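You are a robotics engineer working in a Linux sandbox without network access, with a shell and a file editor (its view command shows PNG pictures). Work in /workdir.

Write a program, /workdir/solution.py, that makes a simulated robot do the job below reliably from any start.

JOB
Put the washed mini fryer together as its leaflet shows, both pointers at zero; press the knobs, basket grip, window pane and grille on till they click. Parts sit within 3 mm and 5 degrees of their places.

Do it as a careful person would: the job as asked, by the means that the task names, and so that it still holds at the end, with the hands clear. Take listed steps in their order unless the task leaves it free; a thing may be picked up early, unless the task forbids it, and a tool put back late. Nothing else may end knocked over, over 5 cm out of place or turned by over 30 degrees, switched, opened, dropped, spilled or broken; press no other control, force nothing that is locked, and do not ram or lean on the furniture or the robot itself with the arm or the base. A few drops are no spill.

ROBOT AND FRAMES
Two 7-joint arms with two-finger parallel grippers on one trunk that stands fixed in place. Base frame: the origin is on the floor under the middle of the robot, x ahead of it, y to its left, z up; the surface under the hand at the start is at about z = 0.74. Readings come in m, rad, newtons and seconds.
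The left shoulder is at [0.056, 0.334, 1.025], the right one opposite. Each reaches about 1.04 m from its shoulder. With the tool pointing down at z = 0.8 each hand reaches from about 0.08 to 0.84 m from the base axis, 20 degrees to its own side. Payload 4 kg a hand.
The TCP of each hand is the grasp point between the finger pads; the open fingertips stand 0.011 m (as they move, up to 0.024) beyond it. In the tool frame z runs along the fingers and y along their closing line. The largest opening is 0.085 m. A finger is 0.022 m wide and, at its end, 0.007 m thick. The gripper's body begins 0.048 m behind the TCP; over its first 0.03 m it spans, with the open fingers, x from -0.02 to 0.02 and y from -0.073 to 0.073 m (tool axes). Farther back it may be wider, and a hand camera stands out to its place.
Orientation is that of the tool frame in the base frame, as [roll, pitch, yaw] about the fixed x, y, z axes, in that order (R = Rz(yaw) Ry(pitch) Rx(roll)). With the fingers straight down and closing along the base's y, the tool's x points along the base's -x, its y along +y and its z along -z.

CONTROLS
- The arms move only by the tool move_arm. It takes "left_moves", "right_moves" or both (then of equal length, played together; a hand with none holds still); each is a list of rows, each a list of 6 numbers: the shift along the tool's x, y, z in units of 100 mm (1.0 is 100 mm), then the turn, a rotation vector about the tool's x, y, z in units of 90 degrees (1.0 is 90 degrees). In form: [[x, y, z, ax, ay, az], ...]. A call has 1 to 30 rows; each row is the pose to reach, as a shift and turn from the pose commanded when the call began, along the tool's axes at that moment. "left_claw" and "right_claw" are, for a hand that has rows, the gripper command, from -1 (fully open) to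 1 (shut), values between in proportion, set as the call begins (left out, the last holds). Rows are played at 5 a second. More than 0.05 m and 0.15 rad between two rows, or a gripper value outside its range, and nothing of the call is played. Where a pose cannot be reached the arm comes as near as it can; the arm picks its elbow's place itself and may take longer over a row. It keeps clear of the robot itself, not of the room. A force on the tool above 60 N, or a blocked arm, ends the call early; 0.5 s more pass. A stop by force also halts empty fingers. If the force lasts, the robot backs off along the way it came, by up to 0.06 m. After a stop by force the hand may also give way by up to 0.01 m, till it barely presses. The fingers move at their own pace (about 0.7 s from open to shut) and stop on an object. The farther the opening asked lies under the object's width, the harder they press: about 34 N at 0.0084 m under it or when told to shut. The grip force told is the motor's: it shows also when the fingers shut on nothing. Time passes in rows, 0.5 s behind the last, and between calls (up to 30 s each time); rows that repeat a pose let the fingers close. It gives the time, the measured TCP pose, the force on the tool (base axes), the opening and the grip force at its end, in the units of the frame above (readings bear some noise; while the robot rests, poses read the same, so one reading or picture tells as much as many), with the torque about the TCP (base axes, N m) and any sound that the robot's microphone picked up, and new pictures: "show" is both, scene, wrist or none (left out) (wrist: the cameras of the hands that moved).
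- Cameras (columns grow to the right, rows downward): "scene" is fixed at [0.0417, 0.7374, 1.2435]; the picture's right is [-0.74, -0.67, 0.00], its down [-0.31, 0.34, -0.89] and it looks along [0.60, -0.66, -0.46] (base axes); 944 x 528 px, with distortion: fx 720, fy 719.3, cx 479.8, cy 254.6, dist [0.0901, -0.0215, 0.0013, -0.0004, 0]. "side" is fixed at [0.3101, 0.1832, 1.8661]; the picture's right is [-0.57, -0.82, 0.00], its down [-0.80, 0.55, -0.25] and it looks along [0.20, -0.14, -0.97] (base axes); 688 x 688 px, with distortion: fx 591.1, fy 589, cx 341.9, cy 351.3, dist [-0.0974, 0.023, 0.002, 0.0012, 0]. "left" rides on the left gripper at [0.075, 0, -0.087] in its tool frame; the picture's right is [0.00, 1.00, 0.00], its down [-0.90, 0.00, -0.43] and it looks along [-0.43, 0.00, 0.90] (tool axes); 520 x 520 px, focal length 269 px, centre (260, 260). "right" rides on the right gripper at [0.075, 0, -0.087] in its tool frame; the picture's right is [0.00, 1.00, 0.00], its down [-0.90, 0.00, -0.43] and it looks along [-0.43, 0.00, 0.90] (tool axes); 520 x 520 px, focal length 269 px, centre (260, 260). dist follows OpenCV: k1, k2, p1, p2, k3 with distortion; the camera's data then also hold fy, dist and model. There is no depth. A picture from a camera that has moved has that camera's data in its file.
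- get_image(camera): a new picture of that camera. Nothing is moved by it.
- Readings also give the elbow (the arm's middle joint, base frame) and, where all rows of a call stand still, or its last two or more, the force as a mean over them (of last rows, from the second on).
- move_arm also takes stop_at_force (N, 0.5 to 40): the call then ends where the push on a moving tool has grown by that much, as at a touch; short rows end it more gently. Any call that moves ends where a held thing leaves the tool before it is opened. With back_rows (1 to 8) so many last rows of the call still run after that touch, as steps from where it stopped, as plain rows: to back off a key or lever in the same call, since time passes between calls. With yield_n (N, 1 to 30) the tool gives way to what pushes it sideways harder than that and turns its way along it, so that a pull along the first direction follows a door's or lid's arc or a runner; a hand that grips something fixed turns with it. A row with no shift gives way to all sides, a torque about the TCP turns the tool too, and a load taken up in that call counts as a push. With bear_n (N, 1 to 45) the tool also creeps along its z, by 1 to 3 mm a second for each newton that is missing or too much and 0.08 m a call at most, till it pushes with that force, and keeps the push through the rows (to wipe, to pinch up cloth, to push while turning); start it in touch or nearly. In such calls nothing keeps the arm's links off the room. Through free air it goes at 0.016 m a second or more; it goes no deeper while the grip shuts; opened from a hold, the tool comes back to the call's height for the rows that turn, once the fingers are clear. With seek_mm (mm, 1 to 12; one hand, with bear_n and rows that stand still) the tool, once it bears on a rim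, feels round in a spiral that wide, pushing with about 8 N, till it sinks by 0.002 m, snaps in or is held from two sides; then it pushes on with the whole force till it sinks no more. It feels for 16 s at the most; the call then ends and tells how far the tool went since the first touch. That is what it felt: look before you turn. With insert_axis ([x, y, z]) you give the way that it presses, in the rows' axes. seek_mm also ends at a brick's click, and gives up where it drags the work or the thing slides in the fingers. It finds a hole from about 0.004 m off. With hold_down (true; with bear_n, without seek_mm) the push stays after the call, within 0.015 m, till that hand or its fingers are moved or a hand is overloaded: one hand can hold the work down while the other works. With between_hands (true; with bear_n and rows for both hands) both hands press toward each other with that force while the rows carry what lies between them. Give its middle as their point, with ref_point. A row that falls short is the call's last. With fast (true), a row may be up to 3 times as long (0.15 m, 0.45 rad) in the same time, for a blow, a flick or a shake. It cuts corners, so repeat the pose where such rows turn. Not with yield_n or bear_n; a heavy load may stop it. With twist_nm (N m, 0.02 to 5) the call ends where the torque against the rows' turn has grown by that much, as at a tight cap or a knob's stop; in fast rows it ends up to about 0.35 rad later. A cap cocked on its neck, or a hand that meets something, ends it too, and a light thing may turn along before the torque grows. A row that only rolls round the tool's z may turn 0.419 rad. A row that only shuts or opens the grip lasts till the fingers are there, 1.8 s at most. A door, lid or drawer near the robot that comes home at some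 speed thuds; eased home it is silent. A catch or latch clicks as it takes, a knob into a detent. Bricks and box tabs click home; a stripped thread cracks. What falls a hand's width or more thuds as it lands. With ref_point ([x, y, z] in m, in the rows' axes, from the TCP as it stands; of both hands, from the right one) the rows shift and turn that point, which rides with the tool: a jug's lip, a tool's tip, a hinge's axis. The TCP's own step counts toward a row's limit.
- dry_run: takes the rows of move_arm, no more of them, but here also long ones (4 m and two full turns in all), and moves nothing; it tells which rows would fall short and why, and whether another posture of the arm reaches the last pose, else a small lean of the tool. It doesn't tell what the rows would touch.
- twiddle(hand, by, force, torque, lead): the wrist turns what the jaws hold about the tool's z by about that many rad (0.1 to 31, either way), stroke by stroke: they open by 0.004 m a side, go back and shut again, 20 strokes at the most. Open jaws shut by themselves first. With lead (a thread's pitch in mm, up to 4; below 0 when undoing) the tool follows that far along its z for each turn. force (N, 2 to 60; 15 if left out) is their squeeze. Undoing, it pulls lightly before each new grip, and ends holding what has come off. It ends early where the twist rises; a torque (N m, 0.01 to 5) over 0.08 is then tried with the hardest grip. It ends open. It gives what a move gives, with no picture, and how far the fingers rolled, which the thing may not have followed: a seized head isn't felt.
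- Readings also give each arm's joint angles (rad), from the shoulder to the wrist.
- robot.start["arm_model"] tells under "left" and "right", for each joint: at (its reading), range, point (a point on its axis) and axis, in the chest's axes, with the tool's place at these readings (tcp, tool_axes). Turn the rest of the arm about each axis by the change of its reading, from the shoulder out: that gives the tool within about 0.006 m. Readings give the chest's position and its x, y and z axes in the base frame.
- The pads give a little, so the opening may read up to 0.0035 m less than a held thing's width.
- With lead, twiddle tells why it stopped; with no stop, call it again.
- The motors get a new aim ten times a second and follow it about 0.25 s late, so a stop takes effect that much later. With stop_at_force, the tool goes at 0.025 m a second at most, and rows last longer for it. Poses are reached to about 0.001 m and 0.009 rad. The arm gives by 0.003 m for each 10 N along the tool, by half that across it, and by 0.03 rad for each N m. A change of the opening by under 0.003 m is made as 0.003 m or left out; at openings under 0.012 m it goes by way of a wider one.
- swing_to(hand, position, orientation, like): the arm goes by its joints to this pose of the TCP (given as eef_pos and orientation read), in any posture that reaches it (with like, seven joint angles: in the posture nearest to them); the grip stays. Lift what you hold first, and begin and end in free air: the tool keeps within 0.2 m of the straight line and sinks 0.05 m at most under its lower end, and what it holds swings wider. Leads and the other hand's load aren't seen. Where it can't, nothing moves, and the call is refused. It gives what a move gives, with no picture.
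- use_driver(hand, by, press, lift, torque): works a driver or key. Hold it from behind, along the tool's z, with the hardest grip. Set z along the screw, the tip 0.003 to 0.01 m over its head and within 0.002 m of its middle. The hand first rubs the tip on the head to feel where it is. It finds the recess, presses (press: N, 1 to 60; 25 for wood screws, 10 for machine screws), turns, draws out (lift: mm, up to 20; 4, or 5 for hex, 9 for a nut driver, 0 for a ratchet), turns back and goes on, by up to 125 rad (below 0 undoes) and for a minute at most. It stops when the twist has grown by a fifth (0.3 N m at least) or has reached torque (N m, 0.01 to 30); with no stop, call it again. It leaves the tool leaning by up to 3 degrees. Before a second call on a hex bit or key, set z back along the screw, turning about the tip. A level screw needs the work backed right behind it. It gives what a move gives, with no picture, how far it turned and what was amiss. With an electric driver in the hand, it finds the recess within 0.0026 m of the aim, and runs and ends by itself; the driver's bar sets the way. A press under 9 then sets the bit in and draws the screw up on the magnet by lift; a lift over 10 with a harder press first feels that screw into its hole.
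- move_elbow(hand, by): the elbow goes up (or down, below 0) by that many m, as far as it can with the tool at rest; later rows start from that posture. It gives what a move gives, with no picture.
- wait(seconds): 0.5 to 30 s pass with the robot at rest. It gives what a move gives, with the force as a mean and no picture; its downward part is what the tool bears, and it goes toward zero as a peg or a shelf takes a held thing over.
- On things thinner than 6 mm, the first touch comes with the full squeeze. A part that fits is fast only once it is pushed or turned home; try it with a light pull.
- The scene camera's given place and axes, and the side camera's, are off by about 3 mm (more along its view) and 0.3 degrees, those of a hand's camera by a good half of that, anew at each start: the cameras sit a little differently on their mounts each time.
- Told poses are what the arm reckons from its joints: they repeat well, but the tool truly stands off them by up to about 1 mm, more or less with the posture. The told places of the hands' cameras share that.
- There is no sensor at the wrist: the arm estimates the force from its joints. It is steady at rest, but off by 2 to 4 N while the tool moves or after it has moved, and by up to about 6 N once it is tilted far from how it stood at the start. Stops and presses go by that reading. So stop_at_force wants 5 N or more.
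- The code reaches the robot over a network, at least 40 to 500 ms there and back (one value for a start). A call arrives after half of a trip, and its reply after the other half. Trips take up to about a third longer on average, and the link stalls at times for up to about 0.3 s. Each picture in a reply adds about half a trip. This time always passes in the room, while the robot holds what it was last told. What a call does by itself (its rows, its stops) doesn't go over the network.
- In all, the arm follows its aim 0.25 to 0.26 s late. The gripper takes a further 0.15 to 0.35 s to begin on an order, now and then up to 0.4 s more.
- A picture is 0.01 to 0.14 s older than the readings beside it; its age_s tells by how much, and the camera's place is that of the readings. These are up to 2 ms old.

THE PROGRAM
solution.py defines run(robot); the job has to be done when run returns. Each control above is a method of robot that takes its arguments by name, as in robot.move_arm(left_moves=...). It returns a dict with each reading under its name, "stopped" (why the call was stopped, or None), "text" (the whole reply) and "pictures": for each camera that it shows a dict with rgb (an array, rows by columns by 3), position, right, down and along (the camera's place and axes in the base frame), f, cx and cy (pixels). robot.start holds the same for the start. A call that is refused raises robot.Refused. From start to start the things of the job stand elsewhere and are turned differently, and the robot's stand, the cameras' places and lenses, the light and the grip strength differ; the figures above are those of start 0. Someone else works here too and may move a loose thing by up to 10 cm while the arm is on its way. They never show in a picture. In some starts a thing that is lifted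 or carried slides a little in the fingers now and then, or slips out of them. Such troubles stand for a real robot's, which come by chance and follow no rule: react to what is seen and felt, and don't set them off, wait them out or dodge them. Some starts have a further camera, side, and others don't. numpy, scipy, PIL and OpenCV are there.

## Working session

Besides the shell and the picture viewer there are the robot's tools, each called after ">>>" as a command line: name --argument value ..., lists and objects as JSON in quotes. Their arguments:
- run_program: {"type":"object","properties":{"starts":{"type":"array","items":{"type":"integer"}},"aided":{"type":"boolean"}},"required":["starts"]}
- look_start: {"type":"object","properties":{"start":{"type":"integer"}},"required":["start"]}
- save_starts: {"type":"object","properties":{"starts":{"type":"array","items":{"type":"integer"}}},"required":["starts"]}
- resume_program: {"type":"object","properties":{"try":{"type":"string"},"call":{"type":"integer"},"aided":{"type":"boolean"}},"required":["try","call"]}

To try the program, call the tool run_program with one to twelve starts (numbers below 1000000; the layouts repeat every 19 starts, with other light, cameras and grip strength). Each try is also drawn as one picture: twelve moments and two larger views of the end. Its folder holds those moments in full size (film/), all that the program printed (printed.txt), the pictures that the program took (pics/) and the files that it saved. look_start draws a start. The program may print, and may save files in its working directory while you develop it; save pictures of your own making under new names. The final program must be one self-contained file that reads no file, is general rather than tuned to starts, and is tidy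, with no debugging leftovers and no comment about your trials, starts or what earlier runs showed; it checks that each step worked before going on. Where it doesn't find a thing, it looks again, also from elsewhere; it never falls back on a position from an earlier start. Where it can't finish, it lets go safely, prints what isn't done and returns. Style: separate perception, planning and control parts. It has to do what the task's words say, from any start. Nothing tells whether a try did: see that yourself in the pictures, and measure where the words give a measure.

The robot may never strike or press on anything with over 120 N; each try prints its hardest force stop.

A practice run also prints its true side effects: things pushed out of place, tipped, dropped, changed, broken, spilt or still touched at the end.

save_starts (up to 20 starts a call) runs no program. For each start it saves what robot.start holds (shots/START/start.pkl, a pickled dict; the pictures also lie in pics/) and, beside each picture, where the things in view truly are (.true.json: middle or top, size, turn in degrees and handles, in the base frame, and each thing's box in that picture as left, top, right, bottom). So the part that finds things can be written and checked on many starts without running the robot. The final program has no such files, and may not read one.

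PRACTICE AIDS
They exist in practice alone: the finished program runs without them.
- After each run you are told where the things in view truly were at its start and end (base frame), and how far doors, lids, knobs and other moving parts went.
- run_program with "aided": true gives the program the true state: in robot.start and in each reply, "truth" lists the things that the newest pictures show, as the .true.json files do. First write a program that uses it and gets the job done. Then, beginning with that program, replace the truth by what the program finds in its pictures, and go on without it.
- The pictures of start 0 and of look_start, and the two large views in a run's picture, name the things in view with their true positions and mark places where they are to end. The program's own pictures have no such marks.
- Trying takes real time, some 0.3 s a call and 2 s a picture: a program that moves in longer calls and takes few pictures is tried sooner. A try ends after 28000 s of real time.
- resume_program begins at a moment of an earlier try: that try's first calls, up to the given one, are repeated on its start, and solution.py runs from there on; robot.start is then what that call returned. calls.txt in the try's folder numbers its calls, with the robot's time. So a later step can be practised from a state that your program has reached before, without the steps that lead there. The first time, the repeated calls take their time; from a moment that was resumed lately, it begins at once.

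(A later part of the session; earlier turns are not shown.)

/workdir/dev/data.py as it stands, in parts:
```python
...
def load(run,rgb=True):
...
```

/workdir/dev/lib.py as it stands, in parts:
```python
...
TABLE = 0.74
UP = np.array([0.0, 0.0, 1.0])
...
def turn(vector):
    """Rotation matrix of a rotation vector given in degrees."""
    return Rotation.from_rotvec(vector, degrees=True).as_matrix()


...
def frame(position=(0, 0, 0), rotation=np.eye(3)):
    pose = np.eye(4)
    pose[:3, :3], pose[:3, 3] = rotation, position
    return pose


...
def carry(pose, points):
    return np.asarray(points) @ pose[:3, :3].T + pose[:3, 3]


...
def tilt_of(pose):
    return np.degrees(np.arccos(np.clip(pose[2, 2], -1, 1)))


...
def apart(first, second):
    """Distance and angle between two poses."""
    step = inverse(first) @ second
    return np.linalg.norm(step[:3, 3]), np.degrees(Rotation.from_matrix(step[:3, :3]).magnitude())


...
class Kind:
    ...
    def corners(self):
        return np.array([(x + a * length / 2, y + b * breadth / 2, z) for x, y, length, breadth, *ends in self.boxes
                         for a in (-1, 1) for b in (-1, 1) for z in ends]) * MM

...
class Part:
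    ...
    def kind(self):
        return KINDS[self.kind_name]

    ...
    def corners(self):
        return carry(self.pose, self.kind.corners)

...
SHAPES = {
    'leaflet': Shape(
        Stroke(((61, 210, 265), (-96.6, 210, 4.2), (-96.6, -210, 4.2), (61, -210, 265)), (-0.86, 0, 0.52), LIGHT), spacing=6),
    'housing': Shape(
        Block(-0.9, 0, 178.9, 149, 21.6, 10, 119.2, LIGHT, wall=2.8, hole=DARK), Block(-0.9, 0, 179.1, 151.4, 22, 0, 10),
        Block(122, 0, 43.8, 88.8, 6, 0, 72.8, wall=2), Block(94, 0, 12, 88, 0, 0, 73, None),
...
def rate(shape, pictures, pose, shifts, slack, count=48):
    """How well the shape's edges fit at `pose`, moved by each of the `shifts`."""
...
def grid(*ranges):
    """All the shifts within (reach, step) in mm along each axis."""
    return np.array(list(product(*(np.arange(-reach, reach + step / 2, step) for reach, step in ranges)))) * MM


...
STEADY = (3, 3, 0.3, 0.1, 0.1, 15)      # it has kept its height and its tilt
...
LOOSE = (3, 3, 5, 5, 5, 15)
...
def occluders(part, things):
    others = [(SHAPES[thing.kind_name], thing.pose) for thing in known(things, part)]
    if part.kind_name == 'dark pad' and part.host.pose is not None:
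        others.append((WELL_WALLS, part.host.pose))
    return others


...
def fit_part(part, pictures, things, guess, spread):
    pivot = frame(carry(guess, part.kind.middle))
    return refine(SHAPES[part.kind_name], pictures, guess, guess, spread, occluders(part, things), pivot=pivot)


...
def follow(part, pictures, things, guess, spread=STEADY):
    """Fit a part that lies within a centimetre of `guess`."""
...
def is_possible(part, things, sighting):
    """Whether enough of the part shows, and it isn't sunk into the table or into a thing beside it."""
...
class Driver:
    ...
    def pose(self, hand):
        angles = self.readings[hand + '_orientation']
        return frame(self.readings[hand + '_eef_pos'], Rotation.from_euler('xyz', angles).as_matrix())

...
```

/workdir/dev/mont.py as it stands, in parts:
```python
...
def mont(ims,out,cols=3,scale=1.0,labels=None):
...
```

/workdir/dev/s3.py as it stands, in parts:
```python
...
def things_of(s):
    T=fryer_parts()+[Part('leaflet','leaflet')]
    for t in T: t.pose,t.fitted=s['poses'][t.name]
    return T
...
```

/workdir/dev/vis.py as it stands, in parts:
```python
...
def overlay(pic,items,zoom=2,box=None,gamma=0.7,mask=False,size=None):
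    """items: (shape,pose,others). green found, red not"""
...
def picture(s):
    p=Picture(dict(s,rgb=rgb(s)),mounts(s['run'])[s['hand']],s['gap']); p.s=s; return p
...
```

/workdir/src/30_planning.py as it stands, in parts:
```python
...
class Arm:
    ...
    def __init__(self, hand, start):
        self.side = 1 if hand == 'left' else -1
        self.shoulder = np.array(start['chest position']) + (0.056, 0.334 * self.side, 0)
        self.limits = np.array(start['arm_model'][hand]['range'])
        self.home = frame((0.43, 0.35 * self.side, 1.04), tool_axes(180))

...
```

View /workdir/runs/025_start108/film.png

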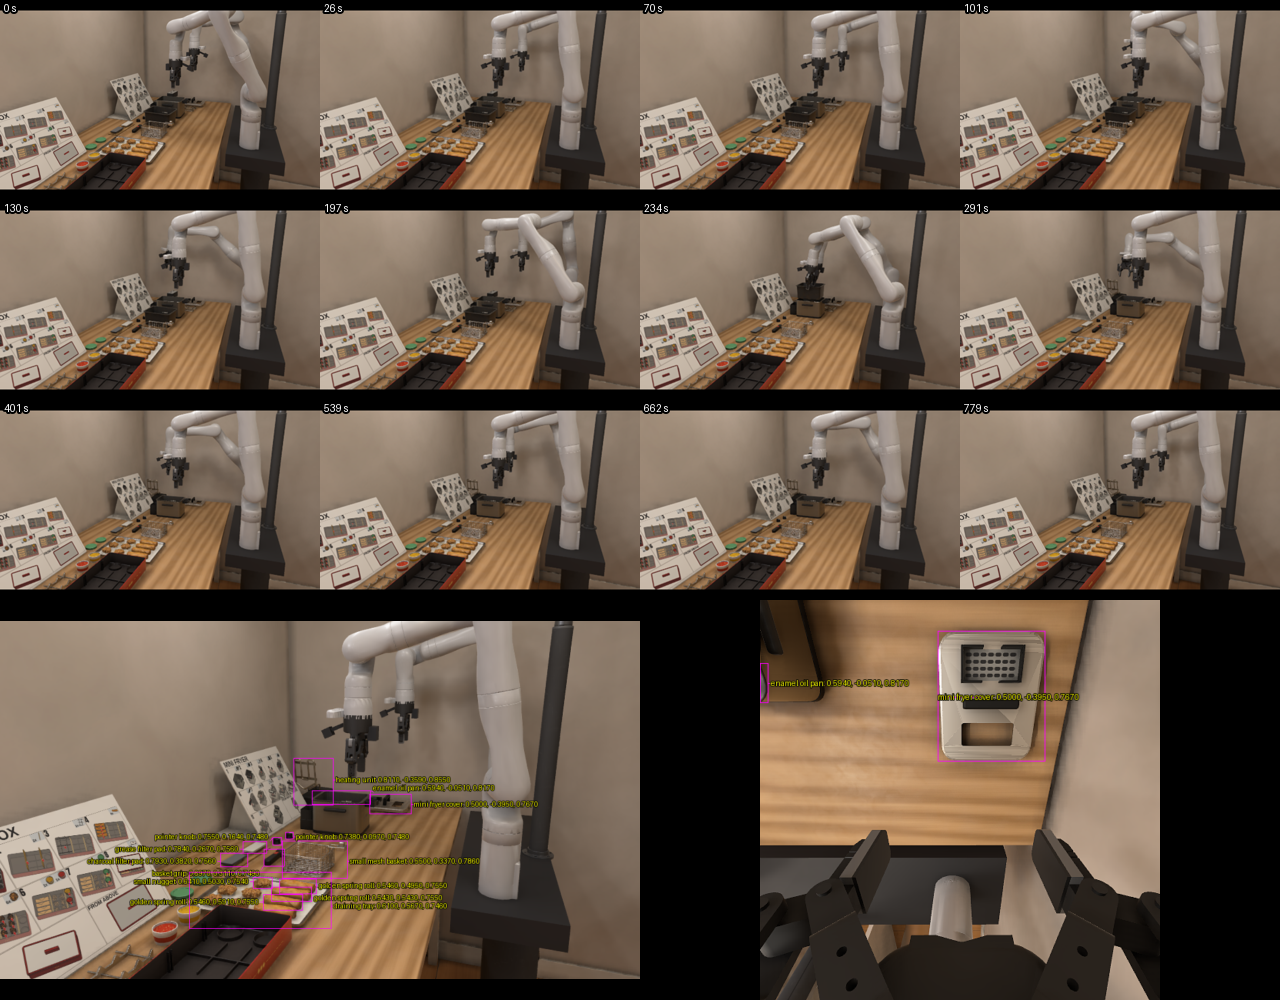

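```bash
cd /workdir/dev; cat data.py vis.py x1.py; cat s3.py | head -40; cat sub.py
```

```text
import pickle,glob,cv2,numpy as np,os
def load(run,rgb=True):
    d=run if '/' in run else f'/workdir/runs/{run}'
    S=pickle.load(open(d+'/shots.pkl','rb'))
    F=[f for f in sorted(glob.glob(d+'/pics/*.png'),key=lambda f:int(os.path.basename(f).split('_')[0])) if not os.path.basename(f).startswith('000')]
    if 'rgb' not in S[0]:
        F=F[len(F)-len(S):] if len(F)>len(S) else F
        for s,f in zip(S,F):
            assert s['hand'] in os.path.basename(f),(f,s['hand']); s['file']=f; s['run']=os.path.basename(d)
    return S
def rgb(s):
    return s['rgb'] if 'rgb' in s else cv2.imread(s['file'])[:,:,::-1].copy()
import sys; sys.path.insert(0,'/workdir/dev')
from data import *; from mont import mont
import time
def build(files=('00_geometry','10_parts','15_shapes','16_models','20_perception','22_finding')):
    src=''.join(open(f'/workdir/src/{f}.py').read() for f in files if os.path.exists(f'/workdir/src/{f}.py'))
    open('/workdir/dev/_v%d.py'%os.getpid(),'w').write(src); fn='/workdir/dev/_v%d.py'%os.getpid()
    import linecache; linecache.getlines(fn); c=linecache.cache[fn]; linecache.cache[fn]=(c[0],None,c[2],c[3]); os.remove(fn)
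    exec(compile(src,fn,'exec'),globals())
build()
def overlay(pic,items,zoom=2,box=None,gamma=0.7,mask=False,size=None):
    """items: (shape,pose,others). green found, red not"""
    P=[]
    for shape,pose,others in items:
        pts,tan,tones,w,_=edges_in_view(shape,pose,pic,others)
        if len(pts)==0: continue
        px,n=pic.outward(carry(pose,pts),tan@pose[:3,:3].T); o,c=pic.nearest_edges(px,n,tones,1.5); P.append((px,n,o,c))
    if box is None:
        a=np.vstack([p[0] for p in P]) if P else np.array([[0,0],[520,520]]); lo=np.maximum(a.min(0)-14,0).astype(int); hi=np.minimum(a.max(0)+14,520).astype(int); box=(*lo,*hi)
    x0,y0,x1,y1=box
    if size: zoom=min(size/(x1-x0),size/(y1-y0))
    im=(255*(pic.rgb/255)**gamma).astype(np.uint8)
    if mask: im[pic.masked>0,2]=160
    im=cv2.resize(im[y0:y1,x0:x1],None,fx=zoom,fy=zoom,interpolation=cv2.INTER_CUBIC)
    for px,n,o,c in P:
        for p,oo,cc in zip(px,o,c):
            q=((p-(x0,y0)+0.5)*zoom-0.5)*16
            cv2.circle(im,(int(q[0]),int(q[1])),16,(0,255,0) if cc/(1+oo**4)>0.5 else (255,0,0),-1,cv2.LINE_AA,4)
    return im

def fit_params(make,P,free,groups,iters=4,psig=1.0,reach=2.0,verbose=True,first=(4,3,2,2,1.5,1.5)):
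    """groups: dicts pics, pose, prior, spread, others, [pivot]. P dict of params"""
    P=dict(P); P0=dict(P)
    for it in range(iters):
        sh=make(P); D=[]
        for k in free:
            for e in (0.01,-0.01,0.001,-0.001):
                s2=make({**P,k:P[k]+e})
                if len(s2.points)==len(sh.points) and abs(s2.points-sh.points).max()<abs(e)*MM*6: break
            else: print('no deriv',k); s2=sh
            D.append((s2.points-sh.points)/e)
        D=np.array(D); n=len(free); H=np.eye(n)/psig**2*len(groups)**.5; g=np.array([P0[k]-P[k] for k in free])/psig**2*len(groups)**.5; sup=[]
        index={tuple(p):i for i,p in enumerate(np.hstack([sh.points,abs(sh.tangents)]))}
        for G in groups:
            piv=G.get('pivot',G['prior'])
            s=refine(sh,G['pics'],G['pose'],G['prior'],G['spread'],G.get('others',()),first if it==0 else (2,1.5,1.5),piv); G['pose']=pose=s.pose; G['support']=s.support; G['seen']=s.seen; sup.append(s.support)
            st=1/(np.array(G['spread'],float)*np.repeat((MM,np.pi/180),3))**2
            moved=inverse(piv)@pose@inverse(G['prior'])@piv; drift=np.concatenate([moved[:3,3],Rotation.from_matrix(moved[:3,:3]).as_rotvec()]); G['drift']=drift*np.repeat((1e3,180/np.pi),3)
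            A=np.zeros((6+n,6+n)); b=np.zeros(6+n); A[:6,:6]=np.diag(st); b[:6]=-st*drift
            for pic in G['pics']:
                pts,tan,tones,w,_=edges_in_view(sh,pose,pic,G.get('others',()))
                if len(pts)<4: continue
                ids=[index[tuple(p)] for p in np.hstack([pts,abs(tan)])]
                placed=carry(pose,pts); px,nr=pic.outward(placed,tan@pose[:3,:3].T); o,c=pic.nearest_edges(px,nr,tones,reach)
                local=carry(inverse(pic.camera),placed); sl=np.column_stack([nr,-np.sum(nr*local[:,:2],1)/local[:,2]]); sw=(sl*pic.focal/local[:,2:])@pic.camera[:3,:3].T
                sp=sw@piv[:3,:3]; rows=np.hstack([sp,np.cross(carry(inverse(piv),placed)-drift[:3],sp),np.einsum('ij,kij->ik',sw@pose[:3,:3],D[:,ids])])
                t=w*c/(1+(o/(0.5*reach))**2); A+=rows.T@(rows*t[:,None]); b+=rows.T@(o*t)
            K=A[6:,:6]@np.linalg.inv(A[:6,:6]); H+=A[6:,6:]-K@A[:6,6:]; g+=b[6:]-K@b[:6]
        d=np.linalg.solve(H,g)*1.3
        for k,x in zip(free,d): P[k]+=x
        if verbose and it in (0,iters-1): print(it,'support %.3f min %.2f'%(np.mean(sup),np.min(sup)),'maxstep %.2f'%abs(d).max())
    print({k:round(float(P[k]),2) for k in P})
    dr=np.array([G['drift'] for G in groups]); print('drift mean',dr.mean(0).round(2),'sd',dr.std(0).round(2))
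    return P

TRUE={'housing':'mini fryer housing','pan':'enamel oil pan','heater':'heating unit','knob':'pointer knob','basket':'small mesh basket','grip':'basket grip','cover':'mini fryer cover','pane':'window pane','pale pad':'grease filter pad','dark pad':'charcoal filter pad','grille':'vent grille','leaflet':'mini fryer leaflet'}
KINDOF={v:k for k,v in TRUE.items()}
def true_pose(t):
    z=t['centre'][2]-t['size'][2]/2
    if abs(z-TABLE)<0.0016: z=TABLE
    P=level(*t['centre'][:2],z,t['yaw']+90)
    return P@frame((-0.0095,0,0)) if t['name']=='mini fryer housing' else P
_M={}
def mounts(run):
    fn=f'/workdir/dev/mounts/{run}.pkl'; os.makedirs('/workdir/dev/mounts',exist_ok=True)
    if os.path.exists(f'/workdir/runs/{run}/mounts.pkl'): fn=f'/workdir/runs/{run}/mounts.pkl'
    if run not in _M:
        if os.path.exists(fn): _M[run]=pickle.load(open(fn,'rb'))
        else:
            S=load(run); _M[run]={h:np.mean([m for m in [calibrate_mount(dict(s,rgb=rgb(s))) for s in [s for s in S if s['hand']==h and s['gap']>0.0843][:3]] if m is not None],0) for h in HANDS}
            for m in _M[run].values(): m[:3,:3]=Rotation.from_matrix(m[:3,:3]).as_matrix()
            pickle.dump(_M[run],open(fn,'wb'))
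    return _M[run]
def picture(s):
    p=Picture(dict(s,rgb=rgb(s)),mounts(s['run'])[s['hand']],s['gap']); p.s=s; return p
def truths(s,kind): return [true_pose(t) for t in s['truth'] if t['name']==TRUE[kind] and t['tilt']<8]
RUNS=[os.path.basename(d) for d in sorted(glob.glob('/workdir/runs/01[24]*'))]
NAME={p.kind_name:p.name for p in fryer_parts()}
def crop(pic,pose,size,zoomto=440,gamma=0.6):
    px=pic.pixels(carry(pose,size)); lo=np.maximum(px.min(0)-8,0).astype(int); hi=np.minimum(px.max(0)+8,520).astype(int)
    return overlay(pic,[],box=(*lo,*hi),gamma=gamma,size=zoomto)
import sys
from s3 import *
def case(run,n0):
    S=load(run); now=[s for s in S if s['n']>=n0 and s['why'].startswith('find_fallen')][:3]
    rec=[s for s in S if s['part']==now[0]['part'] and s['why'].startswith('keep_record')]
    T0=things_of(rec[0]); T=things_of(now[0]); name=now[0]['part']; p=[t for t in T if t.name==name][0]; p0=[t for t in T0 if t.name==name][0]
    pics=[]
    for a,b in zip(rec,now):
        A,B=picture(a),picture(b)
        if p0.pose is not None: A.mask(p0.pose,p0.kind.corners.reshape(-1,8,3))
        B.mask_unchanged(A,p.seat@inverse(p0.seat)); pics.append(B)
    print(run,n0,name,[(t['centre'],t['yaw']+90,t['tilt']) for t in now[0]['truth'] if t['name']==TRUE[p.kind_name]])
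    return p,pics,T
if __name__=='__main__':
  for a in sys.argv[1:]:
    r,n=a.split(':'); p,pics,T=case('023_start'+r,int(n))
    for place in islice(changed_places(p,pics,T),2):
        t=time.time(); r=how_it_fell(p,pics,T,place); print('  ',place.round(3),[(round(x.support,2),round(x.seen,2),round(merit(p,x),2),P3(x.pose)) for x in r],'%.0fs'%(time.time()-t),flush=True)
        if r and merit(p,r[0])>0: break
from vis import *
def things_of(s):
    T=fryer_parts()+[Part('leaflet','leaflet')]
    for t in T: t.pose,t.fitted=s['poses'][t.name]
    return T
def P3(M): return 'None' if M is None else '(%.4f %.4f %.4f y%.1f t%.1f)'%(*M[:3,3],yaw_of(M),tilt_of(M))
if __name__=='__main__':
  for run,ns,name,guess in (('016_start42',(173,175),'window pane',None),('019_start20',(48,50),'grille',level(.38,.079,.74)),('016_start47',(48,50),'oil pan',None)):
    S=[s for s in load(run) if s['n'] in ns]; pics=[picture(s) for s in S]; T=things_of(S[0]); p=[t for t in T if t.name==name][0]
    if guess is not None: p.pose=guess
    t=time.time(); area=around(p.middle,0.025)
    for rests in ([p.kind.resting()], rests_of(p.kind,15)):
        r=search(p,pics,T,area,rests,[0.0],0.3); print(name,len(rests),'%.1fs'%(time.time()-t),[(round(x.support,2),P3(x.pose)) for x in r[:3]])
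    mont([overlay(q,[(SHAPES[p.kind_name],r[0].pose,occluders(p,T))],size=500) for q in pics],f'/workdir/v/{p.kind_name}.png',2)
  mont([cv2.imread(f'/workdir/v/{k}.png')[:,:,::-1] for k in('pane','grille','pan')],'/workdir/v/m.png',1,0.9)
def sub(f,*pairs):
    f='/workdir/src/'+f; s=open(f).read()
    for a,b in pairs:
        assert s.count(a)>=1,(f,a); s=s.replace(a,b)
    open(f,'w').write(s)
def cut(f,a,b,new):
    f='/workdir/src/'+f; s=open(f).read(); i=s.index(a); j=s.index(b,i) if b else len(s)
    open(f,'w').write(s[:i]+new+s[j:])
```

```bash
cd /workdir/runs; sed -n '/NOTE DROP/,$p' 025_start108/log.txt | grep -v '^[0-9]* [0-9]* ' | cut -c1-200 | head -60
```

```text
NOTE DROP heating unit frac 0.40 (0.6228 -0.2282 0.8831 y-0.6 t0.1)
135 PIC r look_at<inspect_alone<locate_fryer true ([0.811, -0.359, 0.855], 257.0, 83)
138 PIC l find_fallen<locate<fit true ([0.811, -0.359, 0.855], 257.0, 83)
141 PIC r find_fallen<locate<fit true ([0.811, -0.359, 0.855], 257.0, 83)
143 PIC r find_fallen<locate<fit true ([0.811, -0.359, 0.855], 257.0, 83)
145 PIC r look_at<look_twice<guesses_nearby true ([0.811, -0.359, 0.855], 257.0, 83)
149 PIC r look_at<look_twice<guesses_nearby true ([0.811, -0.359, 0.855], 257.0, 83)
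153 PIC l look_at<look_twice<guesses_anywhere true ([0.811, -0.359, 0.855], 257.0, 83)
155 PIC l look_at<look_twice<guesses_anywhere true ([0.811, -0.359, 0.855], 257.0, 83)
157 PIC l look_at<look_twice<guesses_anywhere true ([0.811, -0.359, 0.855], 257.0, 83)
159 PIC l look_at<look_twice<guesses_anywhere true ([0.811, -0.359, 0.855], 257.0, 83)
162 PIC r look_at<look_twice<guesses_anywhere true ([0.811, -0.359, 0.855], 257.0, 83)
164 PIC r look_at<look_twice<guesses_anywhere true ([0.811, -0.359, 0.855], 257.0, 83)
167 PIC r look_at<look_twice<guesses_anywhere true ([0.811, -0.359, 0.855], 257.0, 83)
171 PIC r look_at<look_twice<guesses_anywhere true ([0.811, -0.359, 0.855], 257.0, 83)
174 PIC r look_at<look_twice<guesses_anywhere true ([0.811, -0.359, 0.855], 257.0, 83)
178 PIC r look_at<look_twice<guesses_anywhere true ([0.811, -0.359, 0.855], 257.0, 83)
181 PIC r look_at<look_twice<guesses_anywhere true ([0.811, -0.359, 0.855], 257.0, 83)
183 PIC r look_at<look_twice<guesses_anywhere true ([0.811, -0.359, 0.855], 257.0, 83)
185 PIC r look_at<inspect_alone<locate_fryer true ([0.811, -0.359, 0.855], 257.0, 83)
188 PIC l find_fallen<locate<fit true ([0.811, -0.359, 0.855], 257.0, 83)
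191 PIC r find_fallen<locate<fit true ([0.811, -0.359, 0.855], 257.0, 83)
193 PIC r find_fallen<locate<fit true ([0.811, -0.359, 0.855], 257.0, 83)
195 PIC r look_at<look_twice<guesses_nearby true ([0.811, -0.359, 0.855], 257.0, 83)
199 PIC r look_at<look_twice<guesses_nearby true ([0.811, -0.359, 0.855], 257.0, 83)
203 PIC l look_at<look_twice<guesses_anywhere true ([0.811, -0.359, 0.855], 257.0, 83)
205 PIC l look_at<look_twice<guesses_anywhere true ([0.811, -0.359, 0.855], 257.0, 83)
207 PIC l look_at<look_twice<guesses_anywhere true ([0.811, -0.359, 0.855], 257.0, 83)
209 PIC l look_at<look_twice<guesses_anywhere true ([0.811, -0.359, 0.855], 257.0, 83)
212 PIC r look_at<look_twice<guesses_anywhere true ([0.811, -0.359, 0.855], 257.0, 83)
214 PIC r look_at<look_twice<guesses_anywhere true ([0.811, -0.359, 0.855], 257.0, 83)
217 PIC r look_at<look_twice<guesses_anywhere true ([0.811, -0.359, 0.855], 257.0, 83)
221 PIC r look_at<look_twice<guesses_anywhere true ([0.811, -0.359, 0.855], 257.0, 83)
224 PIC r look_at<look_twice<guesses_anywhere true ([0.811, -0.359, 0.855], 257.0, 83)
228 PIC r look_at<look_twice<guesses_anywhere true ([0.811, -0.359, 0.855], 257.0, 83)
231 PIC r look_at<look_twice<guesses_anywhere true ([0.811, -0.359, 0.855], 257.0, 83)
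233 PIC r look_at<look_twice<guesses_anywhere true ([0.811, -0.359, 0.855], 257.0, 83)
235 PIC r look_at<inspect_alone<locate_fryer true ([0.811, -0.359, 0.855], 257.0, 83)
238 PIC l find_fallen<locate<fit true ([0.811, -0.359, 0.855], 257.0, 83)
241 PIC r find_fallen<locate<fit true ([0.811, -0.359, 0.855], 257.0, 83)
243 PIC r find_fallen<locate<fit true ([0.811, -0.359, 0.855], 257.0, 83)
245 PIC r look_at<look_twice<guesses_nearby true ([0.811, -0.359, 0.855], 257.0, 83)
249 PIC r look_at<look_twice<guesses_nearby true ([0.811, -0.359, 0.855], 257.0, 83)
253 PIC l look_at<look_twice<guesses_anywhere true ([0.811, -0.359, 0.855], 257.0, 83)
255 PIC l look_at<look_twice<guesses_anywhere true ([0.811, -0.359, 0.855], 257.0, 83)
257 PIC l look_at<look_twice<guesses_anywhere true ([0.811, -0.359, 0.855], 257.0, 83)
259 PIC l look_at<look_twice<guesses_anywhere true ([0.811, -0.359, 0.855], 257.0, 83)
262 PIC r look_at<look_twice<guesses_anywhere true ([0.811, -0.359, 0.855], 257.0, 83)
264 PIC r look_at<look_twice<guesses_anywhere true ([0.811, -0.359, 0.855], 257.0, 83)
267 PIC r look_at<look_twice<guesses_anywhere true ([0.811, -0.359, 0.855], 257.0, 83)
271 PIC r look_at<look_twice<guesses_anywhere true ([0.811, -0.359, 0.855], 257.0, 83)
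274 PIC r look_at<look_twice<guesses_anywhere true ([0.811, -0.359, 0.855], 257.0, 83)
278 PIC r look_at<look_twice<guesses_anywhere true ([0.811, -0.359, 0.855], 257.0, 83)
281 PIC r look_at<look_twice<guesses_anywhere true ([0.811, -0.359, 0.855], 257.0, 83)
283 PIC r look_at<look_twice<guesses_anywhere true ([0.811, -0.359, 0.855], 257.0, 83)
285 PIC r look_at<inspect_alone<locate_fryer true ([0.811, -0.359, 0.855], 257.0, 83)
===== housing cpu 917 wall 3357
END cpu 917 wall 3361
```

```bash
cd /workdir/dev; cat > y1.py <<'EOF'
from s3 import *
import collections
C=collections.OrderedDict()
for d in sorted(glob.glob('/workdir/runs/02[035]*'))+sorted(glob.glob('/workdir/runs/019*')):
    run=os.path.basename(d)
    if not os.path.exists(d+'/shots.pkl'): continue
    try: S=load(run)
    except Exception as e: print(run,e); continue
    for s in S:
        for t in s['truth']:
            if t['name']=='heating unit' and t['tilt']>8 and not s['hold']:
                C.setdefault((run,tuple(np.round(t['centre'],2)),t['tilt']//5*5),[]).append((s['n'],s['why'].split('<')[-1],t))
for k,v in C.items(): print(k[0],v[0][2]['centre'],v[0][2]['yaw']+90,v[0][2]['tilt'],v[0][2]['size'],len(v),v[0][0],v[-1][0])
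print(v[0][2])
EOF
python y1.py
```

```text
020_start48 [0.839, -0.064, 0.836] 3.0 157 [0.112, 0.215, 0.137] 118 111 388
020_start51 [0.615, -0.146, 0.805] 11.0 79 [0.112, 0.215, 0.137] 459 59 1132
020_start55 [0.738, -0.415, 0.757] -87.0 146 [0.112, 0.215, 0.137] 94 58 268
023_start103 [0.711, -0.185, 0.844] -39.0 84 [0.112, 0.215, 0.137] 22 83 141
023_start103 [0.663, -0.269, 0.844] -41.0 84 [0.112, 0.215, 0.137] 45 149 281
023_start104 [0.633, -0.041, 0.858] 0.0 10 [0.112, 0.215, 0.137] 5 81 91
025_start108 [0.811, -0.359, 0.855] 257.0 83 [0.112, 0.215, 0.137] 55 135 285
025_start109 [0.642, -0.159, 0.826] -3.0 46 [0.112, 0.215, 0.137] 14 81 123
025_start109 [0.365, -0.122, 0.805] 32.0 79 [0.112, 0.215, 0.137] 21 144 212
025_start109 [0.304, -0.176, 0.805] 146.0 79 [0.112, 0.215, 0.137] 21 224 299
025_start110 [0.763, -0.272, 0.758] -82.0 147 [0.112, 0.215, 0.137] 6 82 98
025_start110 [0.359, -0.198, 0.798] 59.0 86 [0.112, 0.215, 0.137] 74 118 350
025_start112 [0.73, -0.167, 0.847] -22.0 89 [0.112, 0.215, 0.137] 33 79 171
025_start112 [0.445, -0.405, 0.754] 253.0 144 [0.112, 0.215, 0.137] 24 186 256
025_start112 [0.391, -0.052, 0.844] 266.0 84 [0.112, 0.215, 0.137] 39 270 385
025_start112 [0.352, -0.02, 0.844] 80.0 84 [0.112, 0.215, 0.137] 20 401 456
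025_start112 [0.379, -0.018, 0.844] 117.0 84 [0.112, 0.215, 0.137] 19 468 514
025_start112 [0.369, -0.004, 0.846] 119.0 29 [0.112, 0.215, 0.137] 8 526 543
025_start113 [0.753, -0.254, 0.85] 196.0 76 [0.112, 0.215, 0.137] 44 81 207
025_start113 [0.569, 0.173, 0.805] -5.0 79 [0.112, 0.215, 0.137] 7 224 236
025_start115 [0.631, -0.169, 0.805] 30.0 79 [0.112, 0.215, 0.137] 53 82 229
025_start115 [0.481, 0.084, 0.805] 238.0 79 [0.112, 0.215, 0.137] 25 244 310
{'name': 'heating unit', 'centre': [0.481, 0.084, 0.805], 'size': [0.112, 0.215, 0.137], 'yaw': 148.0, 'tilt': 79, 'foot_top_z': [0.722, 0.888]}
```

```bash
cd /workdir/dev; cat > y2.py <<'EOF'
from s3 import *
CASES=[('020_start48',111,388),('020_start51',59,200),('020_start55',58,268),('023_start103',83,141),('025_start108',135,200),('025_start110',82,98),('025_start110',118,200),('025_start112',79,171),('025_start112',186,256),('025_start112',270,385),('025_start113',81,207),('025_start115',82,229)]
ims=[]
for run,a,b in CASES:
    S=[s for s in load(run) if a<=s['n']<=b]; t=[t for s in S for t in s['truth'] if t['name']=='heating unit'][0]; c=np.array(t['centre'])
    best=[]
    for s in S:
        cam=np.column_stack([s['right'],s['down'],s['along']]); l=(c-s['position'])@cam; px=l[:2]/l[2]*269+260
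        best.append((np.linalg.norm(px-(260,170))+200*l[2],s['n'],px,l[2],s))
    _,n,px,d,s=min(best,key=lambda x:x[:2]); r=int(0.16/d*269)
    im=cv2.copyMakeBorder(rgb(s),300,300,300,300,0)[int(px[1])+300-r:int(px[1])+300+r,int(px[0])+300-r:int(px[0])+300+r]
    im=cv2.resize((255*(im/255)**.65).astype(np.uint8),(380,380),interpolation=cv2.INTER_CUBIC); cv2.putText(im,f'{run} {n} t{t["tilt"]}',(4,14),0,.5,(255,255,0)); ims.append(im)
mont(ims,'/workdir/v/heat_t.png',4)
EOF
python y2.py && echo ok
```

```text
ok
```

View /workdir/v/heat_t.png

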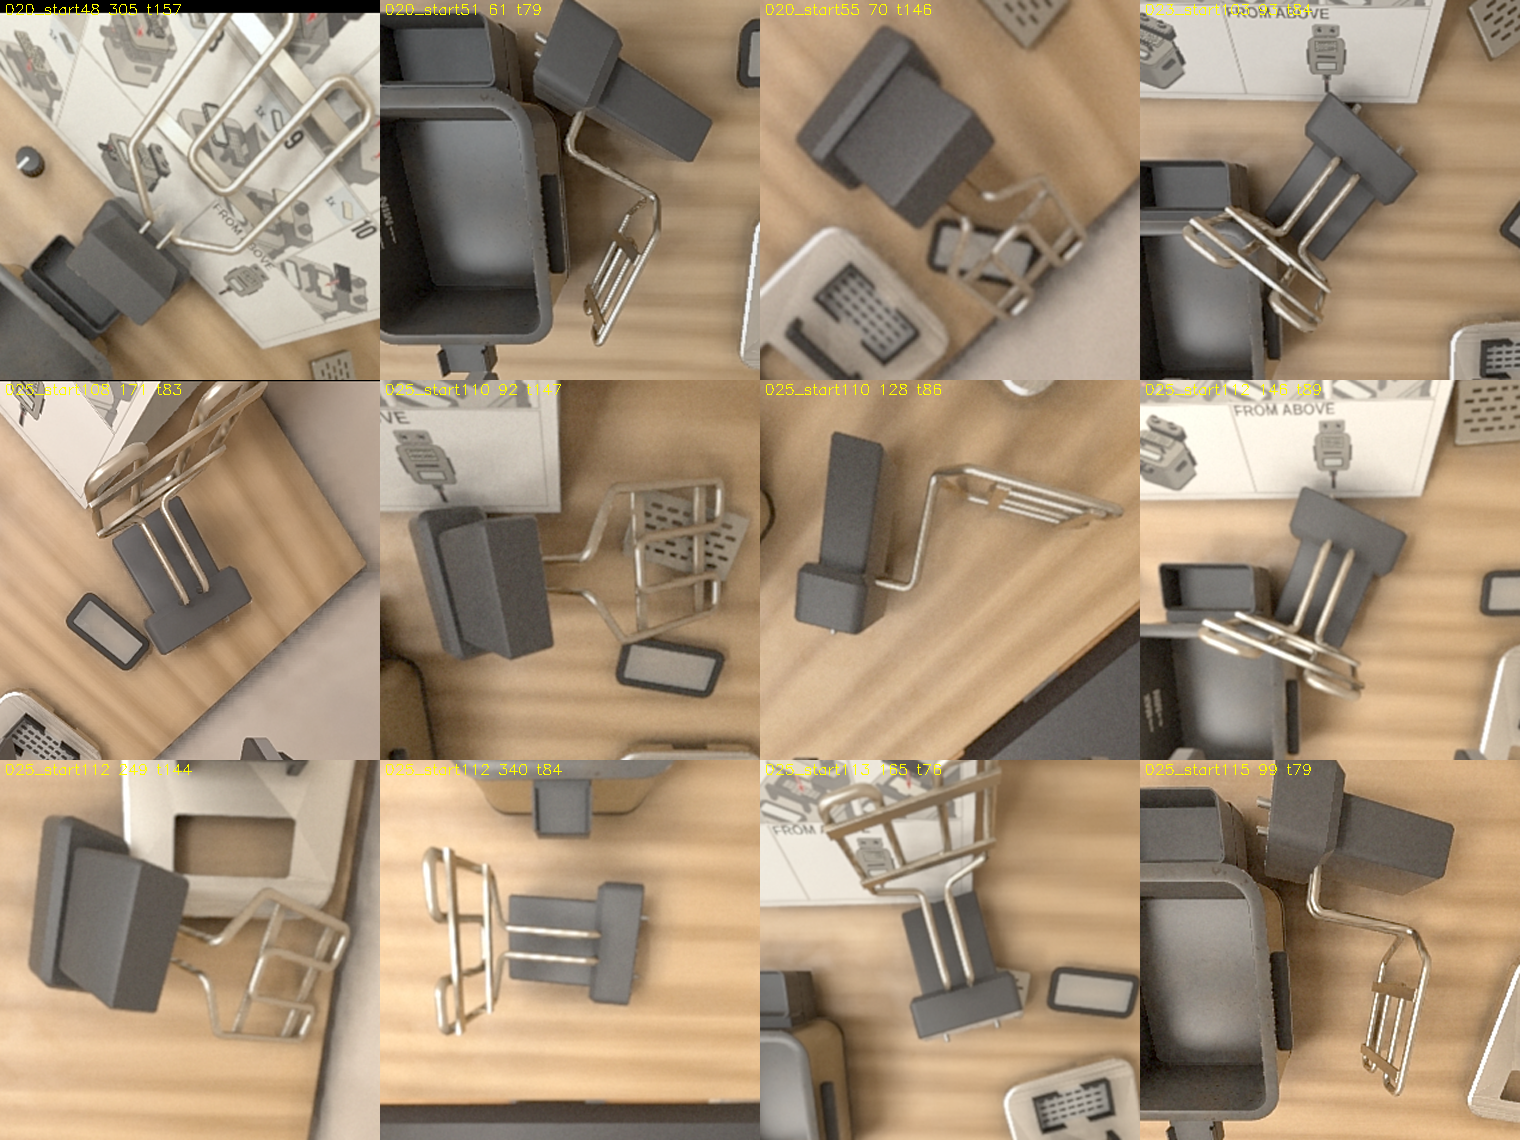

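```bash
cd /workdir/dev; cat > y3.py <<'EOF'
from s3 import *
CASES=[('020_start48',111,388),('020_start51',59,200),('020_start55',58,268),('023_start103',83,141),('025_start108',135,200),('025_start110',82,98),('025_start110',118,200),('025_start112',79,171),('025_start112',186,256),('025_start112',270,385),('025_start113',81,207),('025_start115',82,229),('025_start115',244,310),('025_start109',144,212)]
def near_shots(S,c,k):
    best=[]
    for s in S:
        cam=np.column_stack([s['right'],s['down'],s['along']]); l=(c-s['position'])@cam; px=l[:2]/l[2]*269+260
        best.append((np.linalg.norm(px-(260,170))+200*l[2],s['n'],s))
    out=[]
    for _,n,s in sorted(best,key=lambda x:x[:2]):
        if all(apart(s['tool'],o['tool'])[1]>20 or apart(s['tool'],o['tool'])[0]>.05 for o in out): out.append(s)
    return out[:k]
if __name__=='__main__':
  ims=[]; OUT={}
  for run,a,b in CASES:
    S=[s for s in load(run) if a<=s['n']<=b]; t=[t for s in S for t in s['truth'] if t['name']=='heating unit'][0]; c=np.array(t['centre'])
    ss=near_shots(S,c,2); pics=[picture(s) for s in ss]; T=things_of(ss[0]); p=[x for x in T if x.name=='heating unit'][0]; sh=SHAPES['heater']
    cand=[]
    for side in range(0,360,15):
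        for yaw in range(0,360,10):
            R=turn(UP*yaw)@turn(turn(UP*side)[1]*t['tilt']); P=frame(c-R@p.kind.middle,R)
            cand.append((rate(sh,pics,P,grid((6,6),(6,6),(0,1)),4,96).max(),P))
    cand.sort(key=lambda x:-x[0]); res=[]
    for _,P in cand[:8]:
        s=follow(p,pics,T,P,LOOSE)
        for _ in range(3): s=fit_part(p,pics,T,s.pose,LOOSE)
        res.append(s)
    s=max(res,key=lambda s:s.support); p.pose=s.pose; OUT[run,a]=s.pose
    v=[fit_part(p,[q],T,s.pose,STEADY) for q in pics]
    print(run,a,'tilt',t['tilt'],'%.1f'%tilt_of(s.pose),'up',s.pose[2,:3].round(3),'dmid',((p.middle-c)*1e3).round(0),'low %.1f lowpts %.1f'%((p.corners[:,2].min()-TABLE)*1e3,(carry(s.pose,sh.points)[:,2].min()-TABLE)*1e3),'sup %.2f'%s.support,[(round(x.support,2),round(x.seen,2)) for x in v],'poss',is_possible(p,T,s),flush=True)
    ims.append(cv2.resize(overlay(pics[0],[(sh,s.pose,occluders(p,T))],size=380),(380,380)))
  pickle.dump(OUT,open('heat_true.pkl','wb')); mont(ims,'/workdir/v/heat_t.png',4)
EOF
python y3.py
```

```text
020_start48 111 tilt 157 157.1 up [-0.389  0.007 -0.921] dmid [ 2. -1. -3.] low -4.3 lowpts -2.5 sup 0.58 [(np.float64(0.57), np.float64(0.96)), (np.float64(0.6), np.float64(0.88))] poss True
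020_start51 59 tilt 79 79.5 up [-0.148 -0.972  0.183] dmid [ 1. -0. -0.] low -2.0 lowpts -0.2 sup 0.59 [(np.float64(0.59), np.float64(1.0)), (np.float64(0.59), np.float64(1.0))] poss True
020_start55 58 tilt 146 146.2 up [ 0.556  0.006 -0.831] dmid [ 2.  2. -4.] low -5.5 lowpts -3.8 sup 0.74 [(np.float64(0.73), np.float64(1.0)), (np.float64(0.75), np.float64(1.0))] poss True
023_start103 83 tilt 84 83.5 up [-0.993 -0.006  0.114] dmid [0. 2. 2.] low 1.3 lowpts 1.8 sup 0.73 [(np.float64(0.73), np.float64(1.0)), (np.float64(0.72), np.float64(1.0))] poss True
025_start108 135 tilt 83 82.1 up [-0.99   0.008  0.138] dmid [ 0. -1.  0.] low 9.0 lowpts 9.1 sup 0.67 [(np.float64(0.72), np.float64(0.97)), (np.float64(0.64), np.float64(0.91))] poss True
025_start110 82 tilt 147 147.4 up [ 0.539  0.    -0.842] dmid [-1.  2. -1.] low -3.2 lowpts -1.6 sup 0.69 [(np.float64(0.73), np.float64(1.0)), (np.float64(0.65), np.float64(0.89))] poss True
025_start110 118 tilt 86 86.0 up [-0.043 -0.997  0.07 ] dmid [-1.  2. -1.] low -1.6 lowpts -0.9 sup 0.55 [(np.float64(0.54), np.float64(1.0)), (np.float64(0.57), np.float64(1.0))] poss True
025_start112 79 tilt 89 89.1 up [-1.    -0.01   0.016] dmid [1. 1. 2.] low 0.8 lowpts 1.4 sup 0.62 [(np.float64(0.65), np.float64(1.0)), (np.float64(0.6), np.float64(1.0))] poss True
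025_start112 186 tilt 144 144.2 up [ 0.585 -0.001 -0.811] dmid [ 1.  0. -2.] low -3.9 lowpts -2.3 sup 0.74 [(np.float64(0.73), np.float64(1.0)), (np.float64(0.74), np.float64(1.0))] poss True
025_start112 270 tilt 84 83.3 up [-0.993  0.003  0.117] dmid [-1.  1.  2.] low 1.2 lowpts 1.4 sup 0.69 [(np.float64(0.69), np.float64(1.0)), (np.float64(0.71), np.float64(1.0))] poss True
025_start113 81 tilt 76 74.6 up [-0.964  0.019  0.265] dmid [2. 1. 0.] low -2.6 lowpts -2.4 sup 0.57 [(np.float64(0.59), np.float64(0.99)), (np.float64(0.58), np.float64(1.0))] poss True
025_start115 82 tilt 79 79.5 up [-0.153 -0.971  0.182] dmid [ 1. -0.  0.] low -2.0 lowpts -0.1 sup 0.58 [(np.float64(0.61), np.float64(1.0)), (np.float64(0.6), np.float64(1.0))] poss True
025_start115 244 tilt 79 79.6 up [-0.164 -0.97   0.181] dmid [ 0. -2. -2.] low -5.7 lowpts -3.7 sup 0.63 [(np.float64(0.62), np.float64(1.0)), (np.float64(0.65), np.float64(1.0))] poss True
025_start109 144 tilt 79 79.3 up [-0.152 -0.971  0.186] dmid [-0.  1. -1.] low -3.2 lowpts -1.6 sup 0.65 [(np.float64(0.66), np.float64(1.0)), (np.float64(0.65), np.float64(1.0))] poss True
```

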